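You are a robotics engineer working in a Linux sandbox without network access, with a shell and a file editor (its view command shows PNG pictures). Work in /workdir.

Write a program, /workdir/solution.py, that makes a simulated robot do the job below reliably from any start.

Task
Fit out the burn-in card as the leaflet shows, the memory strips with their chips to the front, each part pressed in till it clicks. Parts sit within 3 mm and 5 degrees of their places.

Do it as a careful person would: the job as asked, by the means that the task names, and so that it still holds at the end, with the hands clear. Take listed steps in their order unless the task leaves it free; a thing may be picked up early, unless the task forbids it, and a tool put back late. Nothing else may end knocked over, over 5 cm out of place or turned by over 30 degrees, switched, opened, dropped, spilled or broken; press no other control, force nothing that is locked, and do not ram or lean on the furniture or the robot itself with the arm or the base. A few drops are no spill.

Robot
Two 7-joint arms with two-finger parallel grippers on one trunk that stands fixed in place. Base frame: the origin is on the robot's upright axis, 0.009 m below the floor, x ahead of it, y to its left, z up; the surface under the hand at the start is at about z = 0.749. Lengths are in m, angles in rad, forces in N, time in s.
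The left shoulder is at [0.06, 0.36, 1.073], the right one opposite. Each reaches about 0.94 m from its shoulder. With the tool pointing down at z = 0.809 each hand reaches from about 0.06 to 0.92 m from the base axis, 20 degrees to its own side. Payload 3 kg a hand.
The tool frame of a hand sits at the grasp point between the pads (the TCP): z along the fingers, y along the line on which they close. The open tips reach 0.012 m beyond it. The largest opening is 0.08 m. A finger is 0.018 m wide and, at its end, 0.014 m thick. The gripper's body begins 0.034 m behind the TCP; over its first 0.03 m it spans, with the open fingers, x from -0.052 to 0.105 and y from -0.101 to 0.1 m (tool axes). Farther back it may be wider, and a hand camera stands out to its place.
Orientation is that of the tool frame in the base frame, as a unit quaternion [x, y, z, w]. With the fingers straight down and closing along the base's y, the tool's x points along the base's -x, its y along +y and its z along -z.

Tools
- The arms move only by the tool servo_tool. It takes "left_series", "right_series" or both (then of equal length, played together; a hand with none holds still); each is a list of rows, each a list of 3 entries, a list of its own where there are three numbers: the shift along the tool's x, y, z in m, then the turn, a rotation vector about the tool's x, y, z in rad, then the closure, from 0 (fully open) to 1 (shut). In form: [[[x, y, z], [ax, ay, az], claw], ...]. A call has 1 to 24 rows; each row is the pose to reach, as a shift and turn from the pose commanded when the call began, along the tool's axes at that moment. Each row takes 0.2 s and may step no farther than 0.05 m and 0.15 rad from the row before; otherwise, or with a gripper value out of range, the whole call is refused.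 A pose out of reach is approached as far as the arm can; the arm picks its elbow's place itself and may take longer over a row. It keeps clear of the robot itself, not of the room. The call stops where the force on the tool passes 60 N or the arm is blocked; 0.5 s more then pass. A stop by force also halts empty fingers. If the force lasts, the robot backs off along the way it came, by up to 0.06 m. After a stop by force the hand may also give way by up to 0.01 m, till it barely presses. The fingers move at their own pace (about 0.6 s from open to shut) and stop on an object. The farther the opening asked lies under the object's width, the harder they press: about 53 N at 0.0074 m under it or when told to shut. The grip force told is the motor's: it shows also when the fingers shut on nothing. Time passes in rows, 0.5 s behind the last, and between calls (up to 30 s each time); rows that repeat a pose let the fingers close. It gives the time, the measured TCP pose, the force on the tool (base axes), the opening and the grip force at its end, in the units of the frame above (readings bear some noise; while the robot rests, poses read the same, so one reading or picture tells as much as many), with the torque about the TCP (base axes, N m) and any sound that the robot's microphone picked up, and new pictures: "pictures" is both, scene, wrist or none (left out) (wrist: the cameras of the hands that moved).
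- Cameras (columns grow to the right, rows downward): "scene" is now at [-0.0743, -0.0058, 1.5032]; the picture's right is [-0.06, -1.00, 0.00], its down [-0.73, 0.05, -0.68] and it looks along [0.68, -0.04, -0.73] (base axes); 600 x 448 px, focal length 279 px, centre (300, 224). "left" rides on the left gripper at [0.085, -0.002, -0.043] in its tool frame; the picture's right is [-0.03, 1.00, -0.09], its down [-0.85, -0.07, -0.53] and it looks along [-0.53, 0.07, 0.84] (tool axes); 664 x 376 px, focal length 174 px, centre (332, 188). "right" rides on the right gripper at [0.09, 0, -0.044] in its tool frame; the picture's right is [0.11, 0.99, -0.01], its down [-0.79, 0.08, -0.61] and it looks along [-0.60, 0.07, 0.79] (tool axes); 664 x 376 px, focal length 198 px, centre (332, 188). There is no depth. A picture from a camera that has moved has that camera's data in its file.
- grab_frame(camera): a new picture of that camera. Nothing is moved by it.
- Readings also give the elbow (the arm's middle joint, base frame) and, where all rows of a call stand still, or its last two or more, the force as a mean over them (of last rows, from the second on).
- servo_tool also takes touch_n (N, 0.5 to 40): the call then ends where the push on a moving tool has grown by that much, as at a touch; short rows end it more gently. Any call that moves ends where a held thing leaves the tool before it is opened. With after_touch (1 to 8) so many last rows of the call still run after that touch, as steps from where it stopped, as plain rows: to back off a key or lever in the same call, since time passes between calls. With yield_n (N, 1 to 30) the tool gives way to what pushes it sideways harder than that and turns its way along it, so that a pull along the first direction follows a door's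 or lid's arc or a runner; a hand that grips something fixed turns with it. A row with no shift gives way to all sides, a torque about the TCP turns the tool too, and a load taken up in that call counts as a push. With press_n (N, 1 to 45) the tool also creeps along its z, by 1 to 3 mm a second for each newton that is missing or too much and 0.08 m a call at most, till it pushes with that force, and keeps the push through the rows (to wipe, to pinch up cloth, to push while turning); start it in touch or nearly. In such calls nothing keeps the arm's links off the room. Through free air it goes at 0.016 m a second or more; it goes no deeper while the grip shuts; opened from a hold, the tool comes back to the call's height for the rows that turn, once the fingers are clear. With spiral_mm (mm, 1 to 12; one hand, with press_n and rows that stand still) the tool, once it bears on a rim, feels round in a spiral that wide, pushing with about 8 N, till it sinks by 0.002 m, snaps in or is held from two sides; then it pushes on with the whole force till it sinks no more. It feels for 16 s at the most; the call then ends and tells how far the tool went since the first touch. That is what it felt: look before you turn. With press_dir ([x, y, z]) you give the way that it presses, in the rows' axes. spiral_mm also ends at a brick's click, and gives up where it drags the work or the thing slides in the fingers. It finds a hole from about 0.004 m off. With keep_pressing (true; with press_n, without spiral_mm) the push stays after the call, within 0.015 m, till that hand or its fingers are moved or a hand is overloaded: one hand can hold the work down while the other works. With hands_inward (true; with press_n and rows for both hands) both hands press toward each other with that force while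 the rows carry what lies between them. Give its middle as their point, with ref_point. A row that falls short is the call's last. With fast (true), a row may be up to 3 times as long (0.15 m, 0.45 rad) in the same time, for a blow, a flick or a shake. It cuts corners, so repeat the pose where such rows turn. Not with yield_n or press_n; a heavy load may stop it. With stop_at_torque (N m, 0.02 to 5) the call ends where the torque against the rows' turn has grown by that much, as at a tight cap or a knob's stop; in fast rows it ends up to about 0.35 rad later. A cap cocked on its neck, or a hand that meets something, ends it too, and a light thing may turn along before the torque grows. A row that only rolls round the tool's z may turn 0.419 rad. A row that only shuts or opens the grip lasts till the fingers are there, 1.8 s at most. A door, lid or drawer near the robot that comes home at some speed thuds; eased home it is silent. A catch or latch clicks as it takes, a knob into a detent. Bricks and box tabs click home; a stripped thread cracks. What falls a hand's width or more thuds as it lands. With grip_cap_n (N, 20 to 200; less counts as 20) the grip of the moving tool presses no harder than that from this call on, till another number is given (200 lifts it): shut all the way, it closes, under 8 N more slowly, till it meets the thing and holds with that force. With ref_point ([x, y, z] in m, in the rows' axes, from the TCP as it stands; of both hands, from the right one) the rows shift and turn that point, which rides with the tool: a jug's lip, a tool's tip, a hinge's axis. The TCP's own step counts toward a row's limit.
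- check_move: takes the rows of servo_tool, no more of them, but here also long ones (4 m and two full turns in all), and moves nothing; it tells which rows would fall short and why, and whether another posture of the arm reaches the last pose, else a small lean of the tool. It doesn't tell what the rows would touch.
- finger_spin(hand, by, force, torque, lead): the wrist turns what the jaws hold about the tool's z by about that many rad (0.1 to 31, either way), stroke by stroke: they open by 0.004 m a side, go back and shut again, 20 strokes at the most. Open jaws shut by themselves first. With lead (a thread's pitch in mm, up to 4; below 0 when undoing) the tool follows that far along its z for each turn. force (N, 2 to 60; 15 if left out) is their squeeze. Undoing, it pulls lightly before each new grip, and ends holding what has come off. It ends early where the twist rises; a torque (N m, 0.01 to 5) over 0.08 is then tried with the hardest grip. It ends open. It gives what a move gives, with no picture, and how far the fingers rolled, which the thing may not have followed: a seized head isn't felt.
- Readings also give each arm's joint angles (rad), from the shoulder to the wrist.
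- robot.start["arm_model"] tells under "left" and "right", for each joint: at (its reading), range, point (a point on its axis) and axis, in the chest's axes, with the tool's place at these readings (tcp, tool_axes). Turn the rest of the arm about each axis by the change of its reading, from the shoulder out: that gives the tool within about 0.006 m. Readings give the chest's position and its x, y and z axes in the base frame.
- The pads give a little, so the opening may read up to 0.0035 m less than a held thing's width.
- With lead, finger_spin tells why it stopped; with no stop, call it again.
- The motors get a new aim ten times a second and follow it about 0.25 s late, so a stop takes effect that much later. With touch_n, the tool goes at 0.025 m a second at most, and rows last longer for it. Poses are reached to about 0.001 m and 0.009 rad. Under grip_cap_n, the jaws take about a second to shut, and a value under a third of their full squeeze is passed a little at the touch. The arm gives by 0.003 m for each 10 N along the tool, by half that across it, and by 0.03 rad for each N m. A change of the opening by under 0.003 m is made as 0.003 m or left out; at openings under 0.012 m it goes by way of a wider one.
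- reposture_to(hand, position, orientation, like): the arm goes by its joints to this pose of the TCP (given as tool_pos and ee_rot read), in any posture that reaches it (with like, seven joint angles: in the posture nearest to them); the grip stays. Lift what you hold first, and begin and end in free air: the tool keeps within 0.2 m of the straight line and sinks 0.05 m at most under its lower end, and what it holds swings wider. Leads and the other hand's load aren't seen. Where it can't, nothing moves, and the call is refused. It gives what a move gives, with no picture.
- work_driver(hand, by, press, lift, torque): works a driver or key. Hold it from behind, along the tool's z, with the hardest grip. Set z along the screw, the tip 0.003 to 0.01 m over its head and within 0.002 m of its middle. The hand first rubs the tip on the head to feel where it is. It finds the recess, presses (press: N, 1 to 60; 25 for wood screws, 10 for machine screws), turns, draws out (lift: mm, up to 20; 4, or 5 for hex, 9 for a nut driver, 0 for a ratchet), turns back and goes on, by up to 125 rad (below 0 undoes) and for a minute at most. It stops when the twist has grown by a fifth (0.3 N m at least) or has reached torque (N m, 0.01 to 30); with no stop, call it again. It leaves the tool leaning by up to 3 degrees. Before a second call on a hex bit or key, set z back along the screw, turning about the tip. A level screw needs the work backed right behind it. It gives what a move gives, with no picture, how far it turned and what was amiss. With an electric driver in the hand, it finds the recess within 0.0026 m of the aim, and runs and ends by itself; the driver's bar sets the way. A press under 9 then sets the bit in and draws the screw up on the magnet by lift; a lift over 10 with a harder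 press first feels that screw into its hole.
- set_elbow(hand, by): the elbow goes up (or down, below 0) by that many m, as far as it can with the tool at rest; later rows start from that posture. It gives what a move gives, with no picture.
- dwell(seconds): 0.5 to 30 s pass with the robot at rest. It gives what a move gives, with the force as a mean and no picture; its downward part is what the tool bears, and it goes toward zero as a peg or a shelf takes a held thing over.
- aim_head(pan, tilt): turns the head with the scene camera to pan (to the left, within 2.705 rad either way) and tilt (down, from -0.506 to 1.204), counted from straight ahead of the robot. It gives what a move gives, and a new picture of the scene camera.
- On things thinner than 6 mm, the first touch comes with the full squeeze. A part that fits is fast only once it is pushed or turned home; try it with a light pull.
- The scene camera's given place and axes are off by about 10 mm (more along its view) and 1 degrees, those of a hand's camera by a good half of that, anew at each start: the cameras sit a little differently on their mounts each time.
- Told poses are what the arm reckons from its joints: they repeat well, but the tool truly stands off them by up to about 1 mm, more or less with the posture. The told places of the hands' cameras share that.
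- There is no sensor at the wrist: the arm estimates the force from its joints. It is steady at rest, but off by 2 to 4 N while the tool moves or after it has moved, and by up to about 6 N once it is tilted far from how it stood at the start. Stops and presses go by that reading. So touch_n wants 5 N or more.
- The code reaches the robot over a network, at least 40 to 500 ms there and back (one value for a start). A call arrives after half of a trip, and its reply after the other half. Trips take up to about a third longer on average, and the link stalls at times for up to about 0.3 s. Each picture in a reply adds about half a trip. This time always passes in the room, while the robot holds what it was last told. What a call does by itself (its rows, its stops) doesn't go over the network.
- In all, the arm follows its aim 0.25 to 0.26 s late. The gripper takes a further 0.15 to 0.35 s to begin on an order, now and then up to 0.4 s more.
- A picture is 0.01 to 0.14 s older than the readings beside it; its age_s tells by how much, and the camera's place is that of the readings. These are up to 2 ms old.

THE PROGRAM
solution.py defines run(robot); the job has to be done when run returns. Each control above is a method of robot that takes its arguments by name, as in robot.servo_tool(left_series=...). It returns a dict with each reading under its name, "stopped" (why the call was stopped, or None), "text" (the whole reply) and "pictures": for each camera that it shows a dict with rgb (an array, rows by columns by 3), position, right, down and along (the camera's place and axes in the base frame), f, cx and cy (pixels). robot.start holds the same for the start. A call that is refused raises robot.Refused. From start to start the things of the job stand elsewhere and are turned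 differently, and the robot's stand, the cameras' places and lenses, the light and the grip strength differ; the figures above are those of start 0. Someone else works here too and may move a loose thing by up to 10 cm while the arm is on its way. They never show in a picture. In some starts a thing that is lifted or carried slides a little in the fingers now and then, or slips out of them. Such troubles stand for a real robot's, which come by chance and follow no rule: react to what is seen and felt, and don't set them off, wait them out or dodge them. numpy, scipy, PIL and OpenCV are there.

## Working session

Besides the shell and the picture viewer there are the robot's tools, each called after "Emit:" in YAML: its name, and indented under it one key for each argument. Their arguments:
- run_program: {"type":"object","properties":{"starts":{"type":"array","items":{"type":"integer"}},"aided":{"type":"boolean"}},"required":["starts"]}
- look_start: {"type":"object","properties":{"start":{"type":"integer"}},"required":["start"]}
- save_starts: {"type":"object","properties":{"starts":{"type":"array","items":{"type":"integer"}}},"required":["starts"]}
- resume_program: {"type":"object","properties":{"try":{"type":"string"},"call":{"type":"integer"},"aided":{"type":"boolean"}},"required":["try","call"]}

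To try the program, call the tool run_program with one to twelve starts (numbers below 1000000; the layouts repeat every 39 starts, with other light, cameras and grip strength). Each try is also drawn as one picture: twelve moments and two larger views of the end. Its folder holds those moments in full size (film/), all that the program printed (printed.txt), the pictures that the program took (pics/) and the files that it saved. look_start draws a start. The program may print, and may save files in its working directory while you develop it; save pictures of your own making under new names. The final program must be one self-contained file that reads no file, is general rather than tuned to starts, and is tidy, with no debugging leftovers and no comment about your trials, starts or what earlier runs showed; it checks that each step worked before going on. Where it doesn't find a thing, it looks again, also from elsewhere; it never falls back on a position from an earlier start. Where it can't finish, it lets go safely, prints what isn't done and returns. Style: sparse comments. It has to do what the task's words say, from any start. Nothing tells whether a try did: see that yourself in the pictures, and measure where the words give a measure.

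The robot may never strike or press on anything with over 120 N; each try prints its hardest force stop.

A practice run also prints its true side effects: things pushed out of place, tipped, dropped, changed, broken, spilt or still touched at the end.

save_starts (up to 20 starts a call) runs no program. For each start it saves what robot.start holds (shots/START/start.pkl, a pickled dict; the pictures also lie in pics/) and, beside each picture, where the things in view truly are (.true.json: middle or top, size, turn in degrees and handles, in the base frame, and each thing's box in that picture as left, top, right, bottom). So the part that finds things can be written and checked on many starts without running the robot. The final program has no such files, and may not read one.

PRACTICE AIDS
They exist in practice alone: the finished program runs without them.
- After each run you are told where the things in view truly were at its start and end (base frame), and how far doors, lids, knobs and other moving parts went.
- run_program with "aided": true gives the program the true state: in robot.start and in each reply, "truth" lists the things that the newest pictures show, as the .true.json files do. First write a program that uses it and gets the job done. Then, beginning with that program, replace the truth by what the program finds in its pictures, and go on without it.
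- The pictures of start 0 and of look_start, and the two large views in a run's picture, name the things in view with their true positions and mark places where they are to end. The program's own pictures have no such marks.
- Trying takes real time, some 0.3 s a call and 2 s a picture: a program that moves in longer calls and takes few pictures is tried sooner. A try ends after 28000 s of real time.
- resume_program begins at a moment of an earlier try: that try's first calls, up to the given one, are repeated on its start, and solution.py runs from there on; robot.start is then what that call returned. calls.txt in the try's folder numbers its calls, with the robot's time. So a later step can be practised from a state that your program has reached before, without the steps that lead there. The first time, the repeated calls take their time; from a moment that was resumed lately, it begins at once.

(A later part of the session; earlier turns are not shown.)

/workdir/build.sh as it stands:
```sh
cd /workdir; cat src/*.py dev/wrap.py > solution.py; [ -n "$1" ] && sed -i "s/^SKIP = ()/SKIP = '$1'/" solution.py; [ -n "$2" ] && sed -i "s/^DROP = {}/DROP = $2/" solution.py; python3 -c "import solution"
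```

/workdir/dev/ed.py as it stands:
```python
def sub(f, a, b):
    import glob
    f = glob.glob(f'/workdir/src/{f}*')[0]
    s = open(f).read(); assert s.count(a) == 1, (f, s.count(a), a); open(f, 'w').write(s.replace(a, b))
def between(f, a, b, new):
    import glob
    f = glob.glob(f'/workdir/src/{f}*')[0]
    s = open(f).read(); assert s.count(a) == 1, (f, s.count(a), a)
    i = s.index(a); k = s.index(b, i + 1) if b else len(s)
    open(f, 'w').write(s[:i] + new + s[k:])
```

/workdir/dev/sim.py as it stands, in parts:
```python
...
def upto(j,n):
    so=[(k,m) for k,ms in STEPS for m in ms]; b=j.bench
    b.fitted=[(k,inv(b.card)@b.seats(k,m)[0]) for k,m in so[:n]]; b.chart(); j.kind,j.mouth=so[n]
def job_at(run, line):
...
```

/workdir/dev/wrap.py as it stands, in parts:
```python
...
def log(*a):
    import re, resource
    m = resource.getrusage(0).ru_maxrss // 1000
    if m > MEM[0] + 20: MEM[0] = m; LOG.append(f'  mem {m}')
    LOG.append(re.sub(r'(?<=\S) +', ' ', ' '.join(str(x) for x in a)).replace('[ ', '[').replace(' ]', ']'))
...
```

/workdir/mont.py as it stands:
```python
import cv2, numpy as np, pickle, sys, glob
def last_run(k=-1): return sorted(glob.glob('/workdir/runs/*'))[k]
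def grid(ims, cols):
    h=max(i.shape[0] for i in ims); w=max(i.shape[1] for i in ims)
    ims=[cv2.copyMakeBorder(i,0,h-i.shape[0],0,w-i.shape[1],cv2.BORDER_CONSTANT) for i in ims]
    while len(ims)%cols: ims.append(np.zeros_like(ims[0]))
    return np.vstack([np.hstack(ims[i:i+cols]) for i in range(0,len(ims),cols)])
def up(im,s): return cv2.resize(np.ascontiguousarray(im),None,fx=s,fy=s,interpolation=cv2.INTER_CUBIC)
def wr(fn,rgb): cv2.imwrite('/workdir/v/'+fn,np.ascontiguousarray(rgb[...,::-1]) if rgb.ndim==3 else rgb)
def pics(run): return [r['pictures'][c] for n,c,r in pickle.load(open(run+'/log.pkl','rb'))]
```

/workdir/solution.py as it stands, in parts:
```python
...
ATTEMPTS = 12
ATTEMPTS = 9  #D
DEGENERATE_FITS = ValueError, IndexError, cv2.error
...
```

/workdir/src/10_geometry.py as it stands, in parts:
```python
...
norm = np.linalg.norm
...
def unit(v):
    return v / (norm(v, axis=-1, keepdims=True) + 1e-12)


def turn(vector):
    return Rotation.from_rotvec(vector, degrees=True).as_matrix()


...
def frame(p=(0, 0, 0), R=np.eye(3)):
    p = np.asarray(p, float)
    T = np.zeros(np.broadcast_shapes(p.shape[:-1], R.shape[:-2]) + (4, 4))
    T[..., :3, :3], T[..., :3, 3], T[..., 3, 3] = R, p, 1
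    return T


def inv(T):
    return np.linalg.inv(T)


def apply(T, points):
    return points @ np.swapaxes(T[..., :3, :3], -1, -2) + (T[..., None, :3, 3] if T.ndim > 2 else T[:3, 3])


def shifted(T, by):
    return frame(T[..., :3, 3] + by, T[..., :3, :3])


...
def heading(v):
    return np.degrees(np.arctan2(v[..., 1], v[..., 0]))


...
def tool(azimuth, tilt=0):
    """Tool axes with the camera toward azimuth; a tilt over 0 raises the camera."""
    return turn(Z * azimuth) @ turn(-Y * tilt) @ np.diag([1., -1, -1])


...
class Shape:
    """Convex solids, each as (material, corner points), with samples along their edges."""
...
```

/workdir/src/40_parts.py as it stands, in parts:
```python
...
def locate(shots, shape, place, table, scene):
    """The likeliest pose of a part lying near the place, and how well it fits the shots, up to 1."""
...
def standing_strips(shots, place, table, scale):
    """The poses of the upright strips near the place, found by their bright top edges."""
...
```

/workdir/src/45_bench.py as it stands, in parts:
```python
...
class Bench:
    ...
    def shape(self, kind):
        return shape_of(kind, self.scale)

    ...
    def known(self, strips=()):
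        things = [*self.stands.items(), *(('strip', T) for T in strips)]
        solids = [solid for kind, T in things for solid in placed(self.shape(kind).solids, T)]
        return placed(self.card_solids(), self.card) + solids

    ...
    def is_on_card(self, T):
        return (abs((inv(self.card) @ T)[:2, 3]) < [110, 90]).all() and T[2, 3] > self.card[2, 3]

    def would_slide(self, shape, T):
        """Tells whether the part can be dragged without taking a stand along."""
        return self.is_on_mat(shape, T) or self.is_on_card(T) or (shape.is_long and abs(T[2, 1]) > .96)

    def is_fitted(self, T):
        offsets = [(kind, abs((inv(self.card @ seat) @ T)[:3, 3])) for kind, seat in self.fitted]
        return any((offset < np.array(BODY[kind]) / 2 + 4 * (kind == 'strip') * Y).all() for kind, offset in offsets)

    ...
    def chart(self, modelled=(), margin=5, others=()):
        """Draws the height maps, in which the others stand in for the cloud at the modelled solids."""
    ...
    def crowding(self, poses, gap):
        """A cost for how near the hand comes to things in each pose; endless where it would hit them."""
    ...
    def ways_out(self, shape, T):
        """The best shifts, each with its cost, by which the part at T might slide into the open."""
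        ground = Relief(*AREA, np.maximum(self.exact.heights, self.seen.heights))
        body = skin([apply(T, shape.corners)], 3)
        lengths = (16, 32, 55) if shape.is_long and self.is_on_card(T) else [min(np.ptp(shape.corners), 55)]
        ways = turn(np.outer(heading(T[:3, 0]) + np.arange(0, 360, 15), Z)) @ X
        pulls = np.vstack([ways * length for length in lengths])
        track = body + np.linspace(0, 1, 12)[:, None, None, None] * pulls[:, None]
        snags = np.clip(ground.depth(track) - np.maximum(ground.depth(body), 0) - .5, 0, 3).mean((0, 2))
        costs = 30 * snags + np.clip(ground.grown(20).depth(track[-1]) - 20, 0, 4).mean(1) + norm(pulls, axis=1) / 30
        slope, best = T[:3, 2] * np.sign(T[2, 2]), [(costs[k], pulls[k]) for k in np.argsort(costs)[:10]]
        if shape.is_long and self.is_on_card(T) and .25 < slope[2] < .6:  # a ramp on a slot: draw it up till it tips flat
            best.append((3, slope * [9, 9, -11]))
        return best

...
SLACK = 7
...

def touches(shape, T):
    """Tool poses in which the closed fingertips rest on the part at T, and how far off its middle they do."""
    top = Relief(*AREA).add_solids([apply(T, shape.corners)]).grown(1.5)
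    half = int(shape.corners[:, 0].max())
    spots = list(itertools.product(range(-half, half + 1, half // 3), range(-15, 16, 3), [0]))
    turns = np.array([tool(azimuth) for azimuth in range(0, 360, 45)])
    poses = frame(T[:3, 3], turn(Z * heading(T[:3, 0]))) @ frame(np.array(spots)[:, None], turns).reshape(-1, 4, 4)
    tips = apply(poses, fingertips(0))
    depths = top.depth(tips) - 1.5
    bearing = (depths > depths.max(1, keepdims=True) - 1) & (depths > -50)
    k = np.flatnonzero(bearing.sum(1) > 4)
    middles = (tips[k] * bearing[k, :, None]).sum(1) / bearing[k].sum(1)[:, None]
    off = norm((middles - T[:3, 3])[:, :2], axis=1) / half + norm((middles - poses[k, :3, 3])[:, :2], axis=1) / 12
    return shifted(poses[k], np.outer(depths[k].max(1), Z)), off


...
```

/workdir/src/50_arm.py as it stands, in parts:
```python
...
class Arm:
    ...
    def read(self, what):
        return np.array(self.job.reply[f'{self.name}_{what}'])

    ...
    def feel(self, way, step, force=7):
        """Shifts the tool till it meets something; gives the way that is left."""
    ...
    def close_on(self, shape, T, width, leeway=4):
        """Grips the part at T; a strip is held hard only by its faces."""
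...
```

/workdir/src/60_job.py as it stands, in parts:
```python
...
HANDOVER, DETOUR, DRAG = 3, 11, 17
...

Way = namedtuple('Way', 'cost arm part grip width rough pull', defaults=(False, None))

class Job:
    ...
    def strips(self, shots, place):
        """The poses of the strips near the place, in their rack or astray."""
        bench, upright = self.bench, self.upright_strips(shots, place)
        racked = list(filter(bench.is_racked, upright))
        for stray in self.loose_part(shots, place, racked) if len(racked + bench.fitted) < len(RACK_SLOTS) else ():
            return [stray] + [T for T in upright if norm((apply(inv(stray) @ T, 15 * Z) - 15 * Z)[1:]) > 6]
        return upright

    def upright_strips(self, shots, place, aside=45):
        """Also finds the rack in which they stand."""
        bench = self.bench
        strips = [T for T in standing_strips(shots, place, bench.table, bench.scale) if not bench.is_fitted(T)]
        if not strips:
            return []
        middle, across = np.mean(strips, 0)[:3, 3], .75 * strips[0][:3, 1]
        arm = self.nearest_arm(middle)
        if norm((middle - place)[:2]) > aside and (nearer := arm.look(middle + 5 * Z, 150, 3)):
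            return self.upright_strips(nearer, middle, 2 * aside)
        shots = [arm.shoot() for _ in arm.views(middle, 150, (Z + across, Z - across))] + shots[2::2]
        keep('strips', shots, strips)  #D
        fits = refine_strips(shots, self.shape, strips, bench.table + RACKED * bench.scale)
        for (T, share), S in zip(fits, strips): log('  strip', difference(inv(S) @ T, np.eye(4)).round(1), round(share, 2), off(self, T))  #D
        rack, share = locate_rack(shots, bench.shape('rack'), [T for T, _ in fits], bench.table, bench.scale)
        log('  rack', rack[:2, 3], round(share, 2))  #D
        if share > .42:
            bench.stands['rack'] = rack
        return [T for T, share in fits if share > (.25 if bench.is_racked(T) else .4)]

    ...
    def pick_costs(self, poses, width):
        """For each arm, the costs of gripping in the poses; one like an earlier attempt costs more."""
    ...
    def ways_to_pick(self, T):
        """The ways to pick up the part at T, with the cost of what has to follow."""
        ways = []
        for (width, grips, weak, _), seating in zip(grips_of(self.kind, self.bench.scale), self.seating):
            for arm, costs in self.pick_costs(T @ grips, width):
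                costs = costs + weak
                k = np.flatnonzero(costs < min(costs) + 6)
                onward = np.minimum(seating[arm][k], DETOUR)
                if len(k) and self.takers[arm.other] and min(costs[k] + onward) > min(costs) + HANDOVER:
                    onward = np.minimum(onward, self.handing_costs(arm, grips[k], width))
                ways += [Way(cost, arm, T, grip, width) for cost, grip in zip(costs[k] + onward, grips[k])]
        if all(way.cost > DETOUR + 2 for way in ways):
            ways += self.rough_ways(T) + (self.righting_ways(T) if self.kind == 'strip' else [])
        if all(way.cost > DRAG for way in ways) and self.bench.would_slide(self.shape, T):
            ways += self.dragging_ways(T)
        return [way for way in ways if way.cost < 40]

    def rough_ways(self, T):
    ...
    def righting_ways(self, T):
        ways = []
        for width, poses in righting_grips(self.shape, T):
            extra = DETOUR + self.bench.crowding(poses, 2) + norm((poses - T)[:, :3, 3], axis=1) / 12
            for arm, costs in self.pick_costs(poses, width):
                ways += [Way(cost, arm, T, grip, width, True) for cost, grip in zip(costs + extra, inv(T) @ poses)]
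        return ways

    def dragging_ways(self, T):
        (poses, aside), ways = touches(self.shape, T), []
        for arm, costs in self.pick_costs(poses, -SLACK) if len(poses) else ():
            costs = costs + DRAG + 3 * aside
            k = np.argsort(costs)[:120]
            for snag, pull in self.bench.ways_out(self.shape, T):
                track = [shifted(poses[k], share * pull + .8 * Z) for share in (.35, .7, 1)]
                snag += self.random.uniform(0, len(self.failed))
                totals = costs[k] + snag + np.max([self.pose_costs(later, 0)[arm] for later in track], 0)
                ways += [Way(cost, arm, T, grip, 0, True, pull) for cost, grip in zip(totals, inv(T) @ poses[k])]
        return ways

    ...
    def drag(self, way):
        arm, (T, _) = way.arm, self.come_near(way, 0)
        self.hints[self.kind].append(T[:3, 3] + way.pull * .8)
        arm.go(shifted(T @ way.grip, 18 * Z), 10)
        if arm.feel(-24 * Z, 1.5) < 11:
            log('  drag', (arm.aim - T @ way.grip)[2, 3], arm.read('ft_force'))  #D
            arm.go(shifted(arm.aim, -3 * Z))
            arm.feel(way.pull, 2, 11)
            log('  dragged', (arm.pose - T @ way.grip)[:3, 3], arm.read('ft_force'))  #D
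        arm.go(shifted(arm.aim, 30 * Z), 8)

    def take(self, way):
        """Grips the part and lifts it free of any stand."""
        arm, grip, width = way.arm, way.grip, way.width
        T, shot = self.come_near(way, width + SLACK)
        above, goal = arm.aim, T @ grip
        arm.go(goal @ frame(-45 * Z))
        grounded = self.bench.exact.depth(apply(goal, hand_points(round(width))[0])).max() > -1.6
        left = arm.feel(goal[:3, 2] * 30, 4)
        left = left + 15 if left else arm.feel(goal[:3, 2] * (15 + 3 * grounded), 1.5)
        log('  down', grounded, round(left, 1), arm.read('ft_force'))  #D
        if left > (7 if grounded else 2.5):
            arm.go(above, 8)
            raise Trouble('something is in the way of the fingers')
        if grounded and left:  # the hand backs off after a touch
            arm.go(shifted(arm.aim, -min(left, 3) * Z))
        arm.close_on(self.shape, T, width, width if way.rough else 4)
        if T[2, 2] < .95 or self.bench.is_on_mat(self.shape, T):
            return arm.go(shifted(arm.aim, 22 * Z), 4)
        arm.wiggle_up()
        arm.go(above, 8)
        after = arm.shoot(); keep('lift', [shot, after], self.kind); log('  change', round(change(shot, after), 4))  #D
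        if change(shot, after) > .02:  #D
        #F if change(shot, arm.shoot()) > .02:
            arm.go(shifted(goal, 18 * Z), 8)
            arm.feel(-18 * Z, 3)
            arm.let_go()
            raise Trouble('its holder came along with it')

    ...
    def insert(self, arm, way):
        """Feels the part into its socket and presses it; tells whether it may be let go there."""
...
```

```bash
cd /workdir && cat > /tmp/e.py <<'EOF'
import sys; sys.path.insert(0,'dev')
from ed import *
sub('45', '''    def would_slide(self, shape, T):''', '''    def could_stand(self, T):
        """Tells whether a loose strip could stand upright at T."""
        return not self.is_fitted(T) and self.is_on_card(shifted(T, 20 * Z)) == self.is_on_card(shifted(T, -11 * Z))

    def would_slide(self, shape, T):''')
sub('60', '''strips = [T for T in standing_strips(shots, place, bench.table, bench.scale) if not bench.is_fitted(T)]''',
 '''strips = list(filter(bench.could_stand, standing_strips(shots, place, bench.table, bench.scale)))''')
sub('60', '''norm((apply(inv(stray) @ T, 15 * Z) - 15 * Z)[1:]) > 6]''', '''norm((abs(apply(inv(stray) @ T, 15 * Z)) - 15 * Z)[1:]) > 6]''')
sub('45', '''best.append((3, slope * [9, 9, -11]))''', '''best.append((-2, slope * [9, 9, -11]))''')
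sub('60', '''arm.feel(way.pull, 2, 11)''', '''arm.feel(way.pull, 2, 30 if way.pull[2] else 11)''')
EOF
python3 /tmp/e.py && bash build.sh "relay fuse flash sink link" "{'preset':2}"; python3 -c "
import numpy as np, solution as s
print(s.turn(np.outer(37.3+np.arange(0,360,15), s.Z))@s.X)" | head -5
```

```text
[[ 0.8   0.61  0.  ]
 [ 0.61  0.79  0.  ]
 [ 0.39  0.92  0.  ]
 [ 0.13  0.99  0.  ]
 [-0.13  0.99  0.  ]
```

```bash
cd /workdir && python3 - <<'EOF'
import sys; sys.path.insert(0,'dev')
from ed import *
sub('60', '30 if way.pull[2] else 11', '30 if way.pull[2] < -1 else 11')
EOF
bash build.sh "relay fuse flash sink link" "{'preset':2}"
```

```text
(no output)
```

Emit:
resume_program:
  try: "038_start30"
  call: 657
  aided: true

```text
start 30: the program ran to its end; ended at 2322 s after 697 calls; force stops 0; side effects: none; picture: runs/041_start30/film.png
truly, at the start (base frame, m): memory strip middle [0.611, 0.141, 0.756], turned -24.0 degrees; memory strip middle [0.602, 0.122, 0.756], turned 156.0 degrees; memory strip middle [0.593, 0.102, 0.756], turned 156.0 degrees; memory strip middle [0.584, 0.082, 0.756], turned 156.0 degrees; flash carrier middle [0.749, -0.378, 0.747], turned 79.0 degrees; flash carrier middle [0.715, 0.101, 0.747], turned -114.0 degrees; heat sink middle [0.453, -0.057, 0.747], turned 98.0 degrees; orange relay middle [0.56, -0.244, 0.749], turned 162.0 degrees; blade fuse middle [0.56, -0.333, 0.738], turned -4.0 degrees; bias link middle [0.67, -0.275, 0.747], turned -41.0 degrees; bias link middle [0.418, -0.343, 0.741], turned -136.0 degrees; plug holder middle [0.593, -0.268, 0.744], turned -92.0 degrees; scorched contact block middle [0.537, -0.446, 0.75], turned -97.0 degrees; cube sensor middle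 [0.627, 0.219, 0.753], turned -97.0 degrees; round sensor middle [0.633, 0.269, 0.759], turned -97.0 degrees; spare part pad middle [0.537, -0.446, 0.739], turned -97.0 degrees
truly, at the end (base frame, m): memory strip middle [0.638, -0.075, 0.757], turned -96.0 degrees; memory strip middle [0.602, 0.124, 0.756], turned 157.0 degrees; memory strip middle [0.667, -0.077, 0.765], turned -96.0 degrees; memory strip middle [0.69, -0.08, 0.765], turned -96.0 degrees; flash carrier middle [0.749, -0.378, 0.747], turned 79.0 degrees; flash carrier middle [0.715, 0.101, 0.747], turned -114.0 degrees; heat sink middle [0.453, -0.057, 0.747], turned 98.0 degrees; orange relay middle [0.56, -0.244, 0.749], turned 162.0 degrees; blade fuse middle [0.56, -0.333, 0.738], turned -4.0 degrees; blade fuse middle [0.477, -0.312, 0.738], turned -96.0 degrees; bias link middle [0.67, -0.275, 0.747], turned -41.0 degrees; bias link middle [0.418, -0.343, 0.741], turned -136.0 degrees; socket thumb nut middle [0.597, -0.608, 0.797], turned -118.0 degrees; scorched contact block middle [0.537, -0.446, 0.75], turned -97.0 degrees; spare part pad middle [0.537, -0.446, 0.739], turned -97.0 degrees; pressure plate middle [0.58, -0.64, 0.785], turned -118.0 degrees
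fitted 2 calls 697 pics 176 mem 582 cpu 147 ['it had to be drawn into the open first', 'it had to be drawn into the open first', 'it had to be drawn into the open first', 'it had to be drawn into the open first', 'it had to be drawn into the open first', 'it had to be drawn into the open first', 'it had to be drawn into the open first', 'it had to be drawn into the open first']
```

```bash
cd /workdir && grep -v "reposture\|->\|mem" runs/041_start30/log.txt | cut -c1-200 | sed -n 14,100p
```

```text
holder [592.53 -268.32 737.58] 0.42 22
  track [-0.25 -0.1 0.01 -0.06] [0.47 0.47 0.46 0.47]
  locate [637.37 -74.07 757.82] 0.63 off [0.7 -0.9 -0.9] yaw 0 tilt 122/119
  pick left 16.7 rough [7.82 -0.88 -5.34] w 0 tilt 0 grip [-2.18 14.83 -15.09] off [0.7 -0.9 -0.9] yaw 0 tilt 122/119
  confirm [-0.12 -0.18 0.03 0.09] 0.45
  drag 0.4512146662716532 [1. -0.4 1.7]
  dragged [5.93 -2.33 0.25] [-10.9 2.3 16.8]
TROUBLE it had to be drawn into the open first
strip (-22, 20, 8.1) t 1345.5
  track [-0.05 0.23 -0.24 0.] [0.49 0.49 0.5 0.5]
  locate [637.46 -74.1 756.75] 0.61 off [0.6 -0.9 0.2] yaw 0 tilt 122/116
  pick right 19.0 rough [8.06 -0.9 -4.77] w 0 tilt 0 grip [-2.13 16.34 -11.19] off [0.6 -0.9 0.2] yaw 0 tilt 122/116
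  confirm [0.42 -0.16 0.18 0.27] 0.54
  drag 1.3621704101554997 [-0.1 -1.2 1.7]
  dragged [5.84 1.23 1.46] [-11.8 -1.6 16.2]
TROUBLE it had to be drawn into the open first
strip (-22, 20, 8.1) t 1401.2
  track [0.06 -0.06 0.04 -0.03] [0.51 0.51 0.51 0.51]
  locate [637.53 -73.8 756.98] 0.62 off [0.5 -1.2 -0.1] yaw 0 tilt 122/116
  pick right 18.8 rough [8.03 -0.89 -4.85] w 0 tilt 0 grip [-22.18 15.08 -14.1] off [0.5 -1.2 -0.1] yaw 0 tilt 122/116
  confirm [-0.16 0.21 0.01 -0.51] 0.8
  drag 0.9659790039056588 [0.3 -0.5 -1.]
  dragged [4.66 0.96 0.97] [-11.1 -2.9 19.]
TROUBLE it had to be drawn into the open first
strip (-22, 20, 8.1) t 1451.4
  track [0.06 0.07 0.07 0.06] [0.48 0.48 0.48 0.48]
  locate [637.56 -73.83 756.79] 0.62 off [0.5 -1.2 0.1] yaw 0 tilt 122/115
  pick left 19.9 rough [8.09 -0.92 -4.69] w 0 tilt 0 grip [17.86 15.09 -13.74] off [0.5 -1.2 0.1] yaw 0 tilt 122/115
  confirm [0.97 0.18 0.13 0.15] 0.4
  drag 2.513006658459176 [1.6 -2. 0.6]
  dragged [6.02 -2.77 2.51] [-9.9 -0.4 16.1]
TROUBLE it had to be drawn into the open first
strip (-22, 20, 8.1) t 1504.5
  track [-0.11 -0.11 0.06 -0.06] [0.47 0.47 0.47 0.47]
  locate [637.49 -73.99 757.05] 0.61 off [0.6 -1. -0.1] yaw 0 tilt 122/116
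  pick left 19.2 rough [8.04 -0.89 -4.81] w 0 tilt 0 grip [-2.13 16.29 -11.27] off [0.6 -1. -0.1] yaw 0 tilt 122/116
  confirm [0.32 -0.06 -0.11 0.28] 0.5
  drag 1.8376038264278804 [-0.8 0.1 2.8]
  dragged [4.29 -1.83 1.04] [-12.7 6.6 18.1]
TROUBLE it had to be drawn into the open first
strip (-22, 20, 8.1) t 1563.5
  track [0.11 -0.05 0.15 0.08] [0.47 0.48 0.49 0.49]
  locate [637.66 -74.12 756.74] 0.62 off [0.4 -0.9 0.2] yaw 0 tilt 122/115
  pick left 21.5 rough [8.1 -0.94 -4.66] w 0 tilt 0 grip [-2.19 17.55 -8.21] off [0.4 -0.9 0.2] yaw 0 tilt 122/115
  confirm [0.4 -0.21 0.17 -0.08] 0.57
  drag 2.6465149592402213 [0.5 -1.7 1.8]
  dragged [6.3 -2.33 2.55] [-3.1 -1.3 14.7]
TROUBLE it had to be drawn into the open first
strip (-22, 20, 8.1) t 1622.9
  track [0. 0.1 -0.03 -0.04] [0.47 0.48 0.48 0.48]
  locate [637.42 -74.08 757.74] 0.63 off [0.6 -0.9 -0.8] yaw 0 tilt 122/120
  pick left 21.9 rough [7.78 -0.89 -5.43] w 0 tilt 0 grip [37.81 14.81 -15.3] off [0.6 -0.9 -0.8] yaw 0 tilt 122/120
  confirm [-0.1 -0.02 0.01 0.13] 0.49
  drag 0.8677429865844033 [0. -1.2 1.]
  dragged [5.71 -2.54 0.77] [-8.9 1.5 14.9]
TROUBLE it had to be drawn into the open first
strip (-22, 20, 8.1) t 1679.3
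  track [0.14 -0.23 -0.03 0.01] [0.46 0.47 0.46 0.47]
  locate [637.86 -73.97 756.75] 0.62 off [0.2 -1. 0.2] yaw 0 tilt 122/115
  pick left 23.0 rough [8.11 -0.94 -4.64] w 0 tilt 0 grip [-42.15 15.12 -13.64] off [0.2 -1. 0.2] yaw 0 tilt 122/115
  confirm [0.44 -0.51 0.18 0.38] 0.4
  drag 1.9447815608028804 [0.8 -1.6 0.9]
  dragged [6.17 -2.95 1.94] [-8.7 1.7 15.8]
TROUBLE it had to be drawn into the open first
strip (-22, 20, 8.1) t 1739.2
  track [-0.09 0.09 -0.08 -0.01] [0.5 0.51 0.5 0.51]
  locate [637.61 -74.06 756.95] 0.62 off [0.4 -0.9 -0.] yaw 0 tilt 122/115
  pick left 23.0 rough [8.09 -0.91 -4.69] w 0 tilt 0 grip [-42.19 16.31 -11.01] off [0.4 -0.9 -0.] yaw 0 tilt 122/115
  confirm [0.41 -0.09 0. -0.3] 0.54
  drag 1.7674378108029032 [-0.1 -0.5 1.8]
  dragged [4.16 -1.63 0.87] [-14.1 5.4 18.]
TROUBLE it had to be drawn into the open first
strip (-22, -5, 8.1) t 1797.3
  track [0.07 -0.02 0.09 -0.01] [0.5 0.5 0.5 0.5]
  locate [637.79 -74.08 757.02] 0.62 off [0.3 -0.9 -0.1] yaw 0 tilt 122/115
  pick left 16.9 rough [8.09 -0.91 -4.7] w 0 tilt 0 grip [-2.14 15.12 -13.79] off [0.3 -0.9 -0.1] yaw 0 tilt 122/115
  confirm [0.79 -0.12 0.12 0.17] 0.39
  drag 2.080511541271676 [1.7 -0.8 0.7]
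  dragged [5.71 -2.01 1.98] [-9.5 0.6 16.]
TROUBLE it had to be drawn into the open first
strip (-22, -5, 8.1) t 1855.2
  track [0.03 -0.02 -0.07 0.01] [0.49 0.5 0.49 0.5]
  locate [637.82 -73.93 757.] 0.63 off [0.2 -1.1 -0.1] yaw 0 tilt 122/115
  pick left 18.2 rough [8.1 -0.94 -4.65] w 0 tilt 0 grip [17.86 15.06 -13.64] off [0.2 -1.1 -0.1] yaw 0 tilt 122/115
  confirm [0.57 0. 0.09 0.3] 0.42
  drag 2.300274724865403 [0.9 -1.4 0.7]
  dragged [5.7 -2.47 2.2] [-10.8 1.7 15.2]
```

```bash
cd /workdir && cp -r src /tmp/src_bak1 && python3 - <<'EOF'
import sys; sys.path.insert(0,'dev')
from ed import *
sub('45', '''def touches(shape, T):''', '''def scooping_grips(shape, T, gap):
    """Tool poses with a finger just behind the raised edge of the strip at T, and the shifts that then swing it up."""
    up = T[:3, 2] * np.sign(T[2, 2])
    back, edge = unit(up * [1, 1, 0]), T[:3, 3] + up * shape.corners[:, 2].max()
    choices = np.array(list(itertools.product(range(-24, 25, 12), np.arange(.2, 2.5, .4), (0, 180))))
    poses = [frame(edge + x * T[:3, 0] + (play - gap / 2) * back + 8 * Z, tool(heading(T[:3, 0]) + way))
             for x, play, way in choices]
    return np.array(poses), abs(choices) @ [1 / 12, -1.8, 0], (8 * Z - 10 * back, -12 * back)


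def touches(shape, T):''')
sub('45', '''    def could_stand(self, T):''', '''    def is_ramp(self, shape, T):
        """Tells whether the part is a strip that slopes up from between two slots."""
        return shape.is_long and self.is_on_card(T) and .25 < abs(T[2, 2]) < .65

    def could_stand(self, T):''')
sub('45', '''        if shape.is_long and self.is_on_card(T) and .25 < slope[2] < .6:  # a ramp on a slot: draw it up till it tips flat
            best.append((-2, slope * [9, 9, -11]))''', '''        if self.is_ramp(shape, T):  # drawn uphill, it tips flat
            best.append((0, slope * [9, 9, -11]))''')
sub('60', "Way = namedtuple('Way', 'cost arm part grip width rough pull', defaults=(False, None))", "Way = namedtuple('Way', 'cost arm part grip width rough pull sweep', defaults=(False, None, ()))")
sub('60', '''            ways += self.rough_ways(T) + (self.righting_ways(T) if self.kind == 'strip' else [])
''', '''            ways += self.rough_ways(T)
            if self.kind == 'strip':
                ways += self.scooping_ways(T) if self.bench.is_ramp(self.shape, T) else self.righting_ways(T)
''')
sub('60', '''    def dragging_ways(self, T):''', '''    def scooping_ways(self, T, width=6):
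        poses, extra, sweep = scooping_grips(self.shape, T, width + SLACK)
        extra += DETOUR + 3 + self.bench.crowding(shifted(poses, sum(sweep)), width + SLACK)
        return [Way(cost, arm, T, grip, width, True, sweep=sweep) for arm, costs in self.pick_costs(poses, width)
                for cost, grip in zip(costs + extra, inv(T) @ poses)]

    def dragging_ways(self, T):''')
sub('60', '''        arm.close_on(self.shape, T, width, width if way.rough else 4)
''', '''        for shift in way.sweep:
            T = shifted(T, shift - unit(shift) * arm.feel(shift, 2, 9))
            log('  swept', (T - way.part)[:3, 3], arm.read('ft_force'))  #D
        arm.close_on(self.shape, T, width, width if way.rough else 4)
''')
EOF
bash build.sh "relay fuse flash sink link" "{'preset':2}"; cat dev/lib.py | head -30
cat > /tmp/t.py <<'EOF'
import sys; sys.path.insert(0,'/workdir/dev'); sys.path.insert(0,'/workdir')
from sim import *
L=open('/workdir/runs/041_start30/log.txt').read().split('\n')
for line in [i for i,l in enumerate(L) if l.startswith('  pick')][:3]:
    j,S,T=job_at('041*',line); upto(j,2); b=j.bench
    T,share=locate(S,j.shape,T[:3,3],b.table,Shape(b.known(),spacing=4))
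    b.chart([apply(T,j.shape.corners)],12)
    ws=sorted(j.scooping_ways(T),key=lambda w:w.cost)
    for w in ws[:6]:
        P=inv(b.card)@T@w.grip
        print(round(w.cost,1), w.arm.name, P[:3,3].round(1), 'outer', round(P[1,3]+6.5+14,1), 'strip2 front', round((45-1.9)*b.scale,1), 'inner', round(P[1,3]+6.5,1), 'edge', apply(inv(b.card)@T, j.shape.corners)[:,1].max().round(1))
EOF
python3 /tmp/t.py
```

```text
import sys, glob, pickle, time, os
os.environ['OMP_NUM_THREADS'] = os.environ['OPENBLAS_NUM_THREADS'] = '1'
sys.path.insert(0, '/workdir')
from mont import grid, up, wr
for _f in sorted(glob.glob('/workdir/src/*.py')): exec(compile(open(_f).read(), _f, 'exec'))
np.set_printoptions(suppress=True, precision=2, linewidth=200)
def load(run):
    if isinstance(run, int): run = [r for r in sorted(glob.glob(f'/workdir/runs/*_start{run}')) if os.path.exists(r + '/data.pkl')][-1]
    d = pickle.load(open(run + '/data.pkl', 'rb'))
    files = sorted((f for f in glob.glob(run + '/pics/*.png') if not os.path.basename(f).startswith('000_')), key=lambda f: int(os.path.basename(f).split('_')[0]))
    cams = {k: Camera() for k in ('left', 'right')}
    for k in cams: cams[k].error = d['err'][k]
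    if os.path.exists(run + '/cal.pkl'):
        d['cal'] = pickle.load(open(run + '/cal.pkl', 'rb'))
        for k in cams: cams[k].error, cams[k].gain = d['cal'][k][2:]
        d['card'], d['scale'] = d['cal']['right'][0], (d['cal']['right'][1] + d['cal']['left'][1]) / 2
    d['table'] = d['card'][2, 3] - BOARD * d['scale']
    shots = []
    for f, l in zip(files, d['log']):
        s = Shot(dict(l['pic'], rgb=cv2.imread(f)[..., ::-1].copy()), cams[l['arm']], np.eye(4))
        h=hand_solids(l['gap']); s.cover([apply(l['hand'],q) for q in h[:1]+h[-4:]])
        s.tag, s.arm, s.truth, s.q = l['tag'], l['arm'], l.get('truth'), l.get('q')
        shots.append(s)
    d['shots'], d['cams'], d['run'] = shots, cams, run
    front=apply(d['card'],np.array([(x,y,-BOARD) for x in range(-200,201,20) for y in range(-220,-99,20)]))
    for k in cams:
        cams[k].mat=np.median(np.vstack([sample(s.rgb,s.project(front)[None])[0][s.sees(front)] for s in shots if s.arm==k and s.tag=='cal']),0)
    return d
def overlay(shot, shape, T, s=4, pad=8, gamma=.7, colour=(255, 0, 255), more=()):
    u = shot.project(apply(T, shape.corners))
10.0 left [-14.4  21.6  41.8] outer 42.1 strip2 front 40.3 inner 28.1 edge 76.6
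10.0 left [-14.4  21.6  41.8] outer 42.1 strip2 front 40.3 inner 28.1 edge 76.6
10.2 right [-14.4  21.6  41.8] outer 42.1 strip2 front 40.3 inner 28.1 edge 76.6
10.2 right [-14.4  21.6  41.8] outer 42.1 strip2 front 40.3 inner 28.1 edge 76.6
10.8 left [-14.1  21.7  41.8] outer 42.2 strip2 front 40.3 inner 28.2 edge 76.6
10.8 left [-14.1  21.7  41.8] outer 42.2 strip2 front 40.3 inner 28.2 edge 76.6
10.2 left [-23.3  34.   42. ] outer 54.5 strip2 front 40.3 inner 40.5 edge 97.4
10.2 left [-23.3  34.   42. ] outer 54.5 strip2 front 40.3 inner 40.5 edge 97.4
10.3 right [-23.3  34.   42. ] outer 54.5 strip2 front 40.3 inner 40.5 edge 97.4
10.3 right [-23.3  34.   42. ] outer 54.5 strip2 front 40.3 inner 40.5 edge 97.4
10.9 left [-23.1  34.3  42. ] outer 54.8 strip2 front 40.3 inner 40.8 edge 97.4
10.9 left [-23.1  34.3  42. ] outer 54.8 strip2 front 40.3 inner 40.8 edge 97.4
10.0 left [-9.4 21.  42.3] outer 41.5 strip2 front 40.3 inner 27.5 edge 75.8
10.0 left [-9.4 21.  42.3] outer 41.5 strip2 front 40.3 inner 27.5 edge 75.8
10.2 right [-9.4 21.  42.3] outer 41.5 strip2 front 40.3 inner 27.5 edge 75.8
10.2 right [-9.4 21.  42.3] outer 41.5 strip2 front 40.3 inner 27.5 edge 75.8
10.8 left [-9.  21.1 42.3] outer 41.6 strip2 front 40.3 inner 27.6 edge 75.8
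10.8 left [-9.  21.1 42.3] outer 41.6 strip2 front 40.3 inner 27.6 edge 75.8
```

```bash
cd /workdir && sed -i 's/T,share=locate(S,j.shape,T\[:3,3\]/T,share=locate(S,j.shape,np.array([638,-74,760.])/' /tmp/t.py && sed -i 's/^    b.chart(\[apply/    print(T[:3,3],T[:3,2],share); b.chart([apply/' /tmp/t.py && python3 /tmp/t.py
```

```text
[640.42 -74.14 797.57] [ 0.5  -0.19 -0.84] 0.1758942024675449
10.0 left [-21.2  11.2  67.2] outer 31.7 strip2 front 40.3 inner 17.7 edge 72.9
10.0 left [-21.2  11.2  67.2] outer 31.7 strip2 front 40.3 inner 17.7 edge 72.9
10.1 right [-21.2  11.2  67.2] outer 31.7 strip2 front 40.3 inner 17.7 edge 72.9
10.1 right [-21.2  11.2  67.2] outer 31.7 strip2 front 40.3 inner 17.7 edge 72.9
10.8 left [-21.1  11.6  67.2] outer 32.1 strip2 front 40.3 inner 18.1 edge 72.9
10.8 left [-21.1  11.6  67.2] outer 32.1 strip2 front 40.3 inner 18.1 edge 72.9
[661.04 -73.97 771.09] [ 0.3  -0.22 -0.93] 0.24425538349136175
10.2 left [-23.3  34.   42. ] outer 54.5 strip2 front 40.3 inner 40.5 edge 97.4
10.2 left [-23.3  34.   42. ] outer 54.5 strip2 front 40.3 inner 40.5 edge 97.4
10.3 right [-23.3  34.   42. ] outer 54.5 strip2 front 40.3 inner 40.5 edge 97.4
10.3 right [-23.3  34.   42. ] outer 54.5 strip2 front 40.3 inner 40.5 edge 97.4
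10.9 left [-23.1  34.3  42. ] outer 54.8 strip2 front 40.3 inner 40.8 edge 97.4
10.9 left [-23.1  34.3  42. ] outer 54.8 strip2 front 40.3 inner 40.8 edge 97.4
[646.91 -93.06 776.56] [-0.12  0.82  0.56] 0.17162678508425427
10.0 left [-9.4 21.  42.3] outer 41.5 strip2 front 40.3 inner 27.5 edge 75.8
10.0 left [-9.4 21.  42.3] outer 41.5 strip2 front 40.3 inner 27.5 edge 75.8
10.2 right [-9.4 21.  42.3] outer 41.5 strip2 front 40.3 inner 27.5 edge 75.8
10.2 right [-9.4 21.  42.3] outer 41.5 strip2 front 40.3 inner 27.5 edge 75.8
10.8 left [-9.  21.1 42.3] outer 41.6 strip2 front 40.3 inner 27.6 edge 75.8
10.8 left [-9.  21.1 42.3] outer 41.6 strip2 front 40.3 inner 27.6 edge 75.8
```

```bash
cd /workdir && ls runs/041_start30/pics/*.png | head -6; ls runs/041_start30/pics/*.png | wc -l; grep -n "def kept" -A14 dev/lib.py
```

```text
runs/041_start30/pics/1000_right.png
runs/041_start30/pics/1002_right.png
runs/041_start30/pics/1009_left.png
runs/041_start30/pics/1022_right.png
runs/041_start30/pics/1024_right.png
runs/041_start30/pics/1027_right.png
177
54:def kept(run, tags=None):
55-    if isinstance(run, int): run = [r for r in sorted(glob.glob(f'/workdir/runs/*_start{run}')) if os.path.exists(r + '/kept.pkl')][-1]
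56-    scale, K = pickle.load(open(run + '/kept.pkl', 'rb'))
57-    files = sorted((f for f in glob.glob(run + '/pics/*.png') if not os.path.basename(f).startswith('000_')), key=lambda f: int(os.path.basename(f).split('_')[0]))
58-    out = []
59-    for tag, shots, a, line in K:
60-        if tags and tag not in tags: continue
61-        S = []
62-        for e in shots:
63-            s = Shot.__new__(Shot); s.__dict__.update(e); s.camera = Camera(); s.camera.__dict__.update(e['camera'])
64-            s.rgb = cv2.imread(files[e['n']])[..., ::-1].copy(); s.open = cv2.imdecode(e['open'], 0); S.append(s)
65-        out.append((S, *a))
66-    return scale, out
```

```bash
cd /workdir && ls runs/041_start30/pics/*.png | sed 's/.*\///' | sort -n | head -3; f=$(ls runs/041_start30/pics/ | grep png | sort -n | head -1); mv runs/041_start30/pics/$f runs/041_start30/pics/000_$f; python3 /tmp/t.py
```

```text
716_right.png
718_right.png
720_right.png
[637.37 -74.09 757.8 ] [-0.87  0.1  -0.48] 0.6282996831919668
16.5 left [-44.1  17.2  22.7] outer 37.7 strip2 front 40.3 inner 23.7 edge 23.7
16.7 right [-44.1  17.2  22.7] outer 37.7 strip2 front 40.3 inner 23.7 edge 23.7
17.5 left [-20.1  18.5  22.5] outer 39.0 strip2 front 40.3 inner 25.0 edge 23.7
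17.7 right [-20.1  18.5  22.5] outer 39.0 strip2 front 40.3 inner 25.0 edge 23.7
18.1 left [-20.1  18.1  22.5] outer 38.6 strip2 front 40.3 inner 24.6 edge 23.7
18.2 right [-20.1  18.1  22.5] outer 38.6 strip2 front 40.3 inner 24.6 edge 23.7
[637.44 -74.09 756.76] [-0.89  0.1  -0.44] 0.611538296968345
18.8 left [-20.1  18.5  20.7] outer 39.0 strip2 front 40.3 inner 25.0 edge 24.1
18.9 right [-20.1  18.5  20.7] outer 39.0 strip2 front 40.3 inner 25.0 edge 24.1
19.3 left [-20.1  18.1  20.7] outer 38.6 strip2 front 40.3 inner 24.6 edge 24.1
19.5 right [-20.1  18.1  20.7] outer 38.6 strip2 front 40.3 inner 24.6 edge 24.1
19.6 left [-20.1  17.7  20.7] outer 38.2 strip2 front 40.3 inner 24.2 edge 24.1
19.7 left [-8.1 18.5 20.7] outer 39.0 strip2 front 40.3 inner 25.0 edge 24.1
[637.54 -73.81 756.96] [-0.89  0.1  -0.44] 0.6262934829044261
18.7 left [-20.4  18.5  21. ] outer 39.0 strip2 front 40.3 inner 25.0 edge 24.2
18.8 right [-20.4  18.5  21. ] outer 39.0 strip2 front 40.3 inner 25.0 edge 24.2
19.2 left [-20.4  18.1  21. ] outer 38.6 strip2 front 40.3 inner 24.6 edge 24.2
19.4 right [-20.4  18.1  21. ] outer 38.6 strip2 front 40.3 inner 24.6 edge 24.2
19.6 left [-8.4 18.6 20.9] outer 39.1 strip2 front 40.3 inner 25.1 edge 24.2
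19.7 left [-20.4  17.7  21. ] outer 38.2 strip2 front 40.3 inner 24.2 edge 24.2
```

```bash
cd /workdir && python3 - <<'EOF'
import sys; sys.path.insert(0,'dev')
from ed import *
sub('45', 'np.arange(.2, 2.5, .4), (0, 180))))', '(.5, .9, 1.3), (0, 180))))')
sub('60', 'extra += DETOUR + 3 + ', 'extra += DETOUR + 2 + ')
sub('60', '''sweep=sweep) for arm, costs in self.pick_costs(poses, width)''', '''sweep=sweep) for arm, costs in self.pick_costs(poses, width - 2)''')
EOF
python3 /tmp/t.py | awk 'NR%7<4'; bash build.sh "relay fuse flash sink link" "{'preset':2}"; sed -i 's/^ATTEMPTS = 9  #D/ATTEMPTS = 5/' solution.py
```

```text
[637.37 -74.09 757.8 ] [-0.87  0.1  -0.48] 0.6282996831919668
12.4 left [-20.1  18.   22.5] outer 38.5 strip2 front 40.3 inner 24.5 edge 23.7
12.5 left [-20.1  17.6  22.5] outer 38.1 strip2 front 40.3 inner 24.1 edge 23.7
13.2 left [-32.1  18.   22.6] outer 38.5 strip2 front 40.3 inner 24.5 edge 23.7
[637.44 -74.09 756.76] [-0.89  0.1  -0.44] 0.611538296968345
13.5 left [-20.1  18.   20.7] outer 38.5 strip2 front 40.3 inner 24.5 edge 24.1
13.8 right [-20.1  18.   20.7] outer 38.5 strip2 front 40.3 inner 24.5 edge 24.1
14.8 right [-8.1 18.  20.7] outer 38.5 strip2 front 40.3 inner 24.5 edge 24.1
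[637.54 -73.81 756.96] [-0.89  0.1  -0.44] 0.6262934829044261
13.5 left [-20.4  18.   21. ] outer 38.5 strip2 front 40.3 inner 24.5 edge 24.2
13.7 right [-20.4  18.   21. ] outer 38.5 strip2 front 40.3 inner 24.5 edge 24.2
15.1 right [-44.4  18.   21.2] outer 38.5 strip2 front 40.3 inner 24.5 edge 24.2
```

Emit:
resume_program:
  try: "038_start30"
  call: 657
  aided: true

```text
start 30: the program ran to its end; ended at 1557 s after 299 calls; force stops 0; side effects: none; picture: runs/042_start30/film.png
truly, at the start (base frame, m): memory strip middle [0.611, 0.141, 0.756], turned -24.0 degrees; memory strip middle [0.602, 0.122, 0.756], turned 156.0 degrees; memory strip middle [0.593, 0.102, 0.756], turned 156.0 degrees; memory strip middle [0.584, 0.082, 0.756], turned 156.0 degrees; flash carrier middle [0.749, -0.378, 0.747], turned 79.0 degrees; flash carrier middle [0.715, 0.101, 0.747], turned -114.0 degrees; heat sink middle [0.453, -0.057, 0.747], turned 98.0 degrees; orange relay middle [0.56, -0.244, 0.749], turned 162.0 degrees; blade fuse middle [0.56, -0.333, 0.738], turned -4.0 degrees; bias link middle [0.67, -0.275, 0.747], turned -41.0 degrees; bias link middle [0.418, -0.343, 0.741], turned -136.0 degrees; plug holder middle [0.593, -0.268, 0.744], turned -92.0 degrees; scorched contact block middle [0.537, -0.446, 0.75], turned -97.0 degrees; cube sensor middle [0.627, 0.219, 0.753], turned -97.0 degrees; round sensor middle [0.633, 0.269, 0.759], turned -97.0 degrees; spare part pad middle [0.537, -0.446, 0.739], turned -97.0 degrees
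truly, at the end (base frame, m): memory strip middle [0.642, -0.074, 0.765], turned -96.0 degrees; memory strip middle [0.619, -0.072, 0.765], turned -96.0 degrees; memory strip middle [0.665, -0.077, 0.765], turned -96.0 degrees; memory strip middle [0.688, -0.079, 0.765], turned -96.0 degrees; flash carrier middle [0.749, -0.378, 0.747], turned 79.0 degrees; flash carrier middle [0.715, 0.101, 0.747], turned -114.0 degrees; heat sink middle [0.453, -0.057, 0.747], turned 98.0 degrees; orange relay middle [0.56, -0.244, 0.749], turned 162.0 degrees; blade fuse middle [0.56, -0.333, 0.738], turned -4.0 degrees; blade fuse middle [0.477, -0.312, 0.738], turned -96.0 degrees; bias link middle [0.67, -0.275, 0.747], turned -41.0 degrees; bias link middle [0.418, -0.343, 0.741], turned -136.0 degrees; socket thumb nut middle [0.597, -0.608, 0.797], turned -118.0 degrees; scorched contact block middle [0.537, -0.446, 0.75], turned -97.0 degrees; spare part pad middle [0.537, -0.446, 0.739], turned -97.0 degrees; pressure plate middle [0.58, -0.64, 0.785], turned -118.0 degrees
fitted 4 calls 299 pics 86 mem 524 cpu 33 []
```

```bash
cd /workdir && grep -v "reposture\|->\|mem" runs/042_start30/log.txt | cut -c1-200 | sed -n 15,100p
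```

```text
  track [-0.39 -0.14 -0.23 -0.07] [0.45 0.45 0.45 0.45]
  locate [637.48 -73.89 756.9] 0.62 off [0.6 -1.1 0.] yaw 0 tilt 122/116
  pick right 14.4 rough w 6 tilt 0 grip [-12.13 9.83 -12.22] off [0.6 -1.1 0.] yaw 0 tilt 122/116
  confirm [-0.16 -0.73 -0.23 0.13] 0.54
  down True 0.0 [-2.6 -2.4 7.4]
  swept [-9.93 1.15 8.] [1.6 -0.1 -0.7]
  swept [-21.85 2.52 8.] [0.1 -1.4 0.9]
  closed 6 1.5 33.1 [8.1 -2.9 2.5]
  held right [1.6 0.2 -0.3 -4.5 0.6 -0.] 0.95 off [0. 0.4 -0.4] yaw 0 tilt 111/111
  seat cost [inf]
  meeting [-35. 0. 90.] [None, 6.3, None, None, 6.5, None] [4.66 0. 11.93] [0.5 0. -0.87]
  offer right [-1.6 0.9 1.1 -0.3 -0.2 0.] 0.91 off [0.3 -1.8 -1.8] yaw 0 tilt 103/103
  taker 6.3 w 2 [4.66 0. 11.93] [0.5 0. -0.87]
  closed 2.2 1.9 62.0 [-3. 1.8 0.4]
  seat cost [2.63]
  track [-1.32 0.84 0.16 0.51] [0.55 0.48 0.39 0.55]
  track [0.02 -0.01 0.05 0.01] [0.42 0.42 0.44 0.44]
  touch (0, 0) [0.2 0.1 6.9 -0.2 0.1 0.2] [1.4 0.2 1.6] off [-0.7 -0.5 -2.6] yaw 1 tilt 2/0
   push [0.6 0. 4.3] [-1. 0. 11.] 6.0
  heard snap
   push [1. -0.8 4.8] [2. -0. 10.] 2.0
  pressed True [-0.3 0.4 2. -0.2 0.3 -0.]
  fitted off [-0.5 -0.5 -0.7] yaw -0 tilt 0/0
strip (-22, -5, 8.1) t 1430.2
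  track [-0.1 -0.36 -0.09 0.02] [0.49 0.49 0.48 0.49]
  locate [658.43 -71.4 754.46] 0.28 off [6.5 -5.6 10.5] yaw -1 tilt 0/36
  strip [-0.1 -0.2 -0.4 -0. -0. 0.1] 0.65 off [-0.2 0.7 -0.9] yaw -1 tilt 1/0
  rack [597.66 112.71] 0.87
  pick right 4.4 w 2 tilt 0 grip [0. 0. 16.] off [-0.2 0.7 -0.9] yaw -1 tilt 1/0
  confirm [-0.14 -0.01 -0. -0.5] 0.6
  down False 0.0 [1.4 -0.4 0.4]
  closed 2.2 1.5 62.2 [1.8 0.3 0.4]
  change 0.0074
  seat cost [1.24]
  track [0.3 -0.66 0.69 -0.03] [0.47 0.47 0.44 0.47]
  track [0.03 0.03 -0.09 -0.05] [0.39 0.41 0.39 0.41]
  touch (0, 0) [-0.4 0.3 0.4 -0.2 0. -0.] [0.9 0.4 2.6] off [-0. -0.1 0.4] yaw 0 tilt 0/0
  heard snap
   push [0.5 0.5 4.] [1. 1. 9.] -0.7
  pressed True [-0.2 0.1 -0.7 -0.1 0. -0.]
  fitted off [-0.5 0.1 -1.2] yaw -0 tilt 0/0
link (77, -64, 9.5) t 1550.0
```

```bash
cd /workdir && bash build.sh
```

```text
(no output)
```

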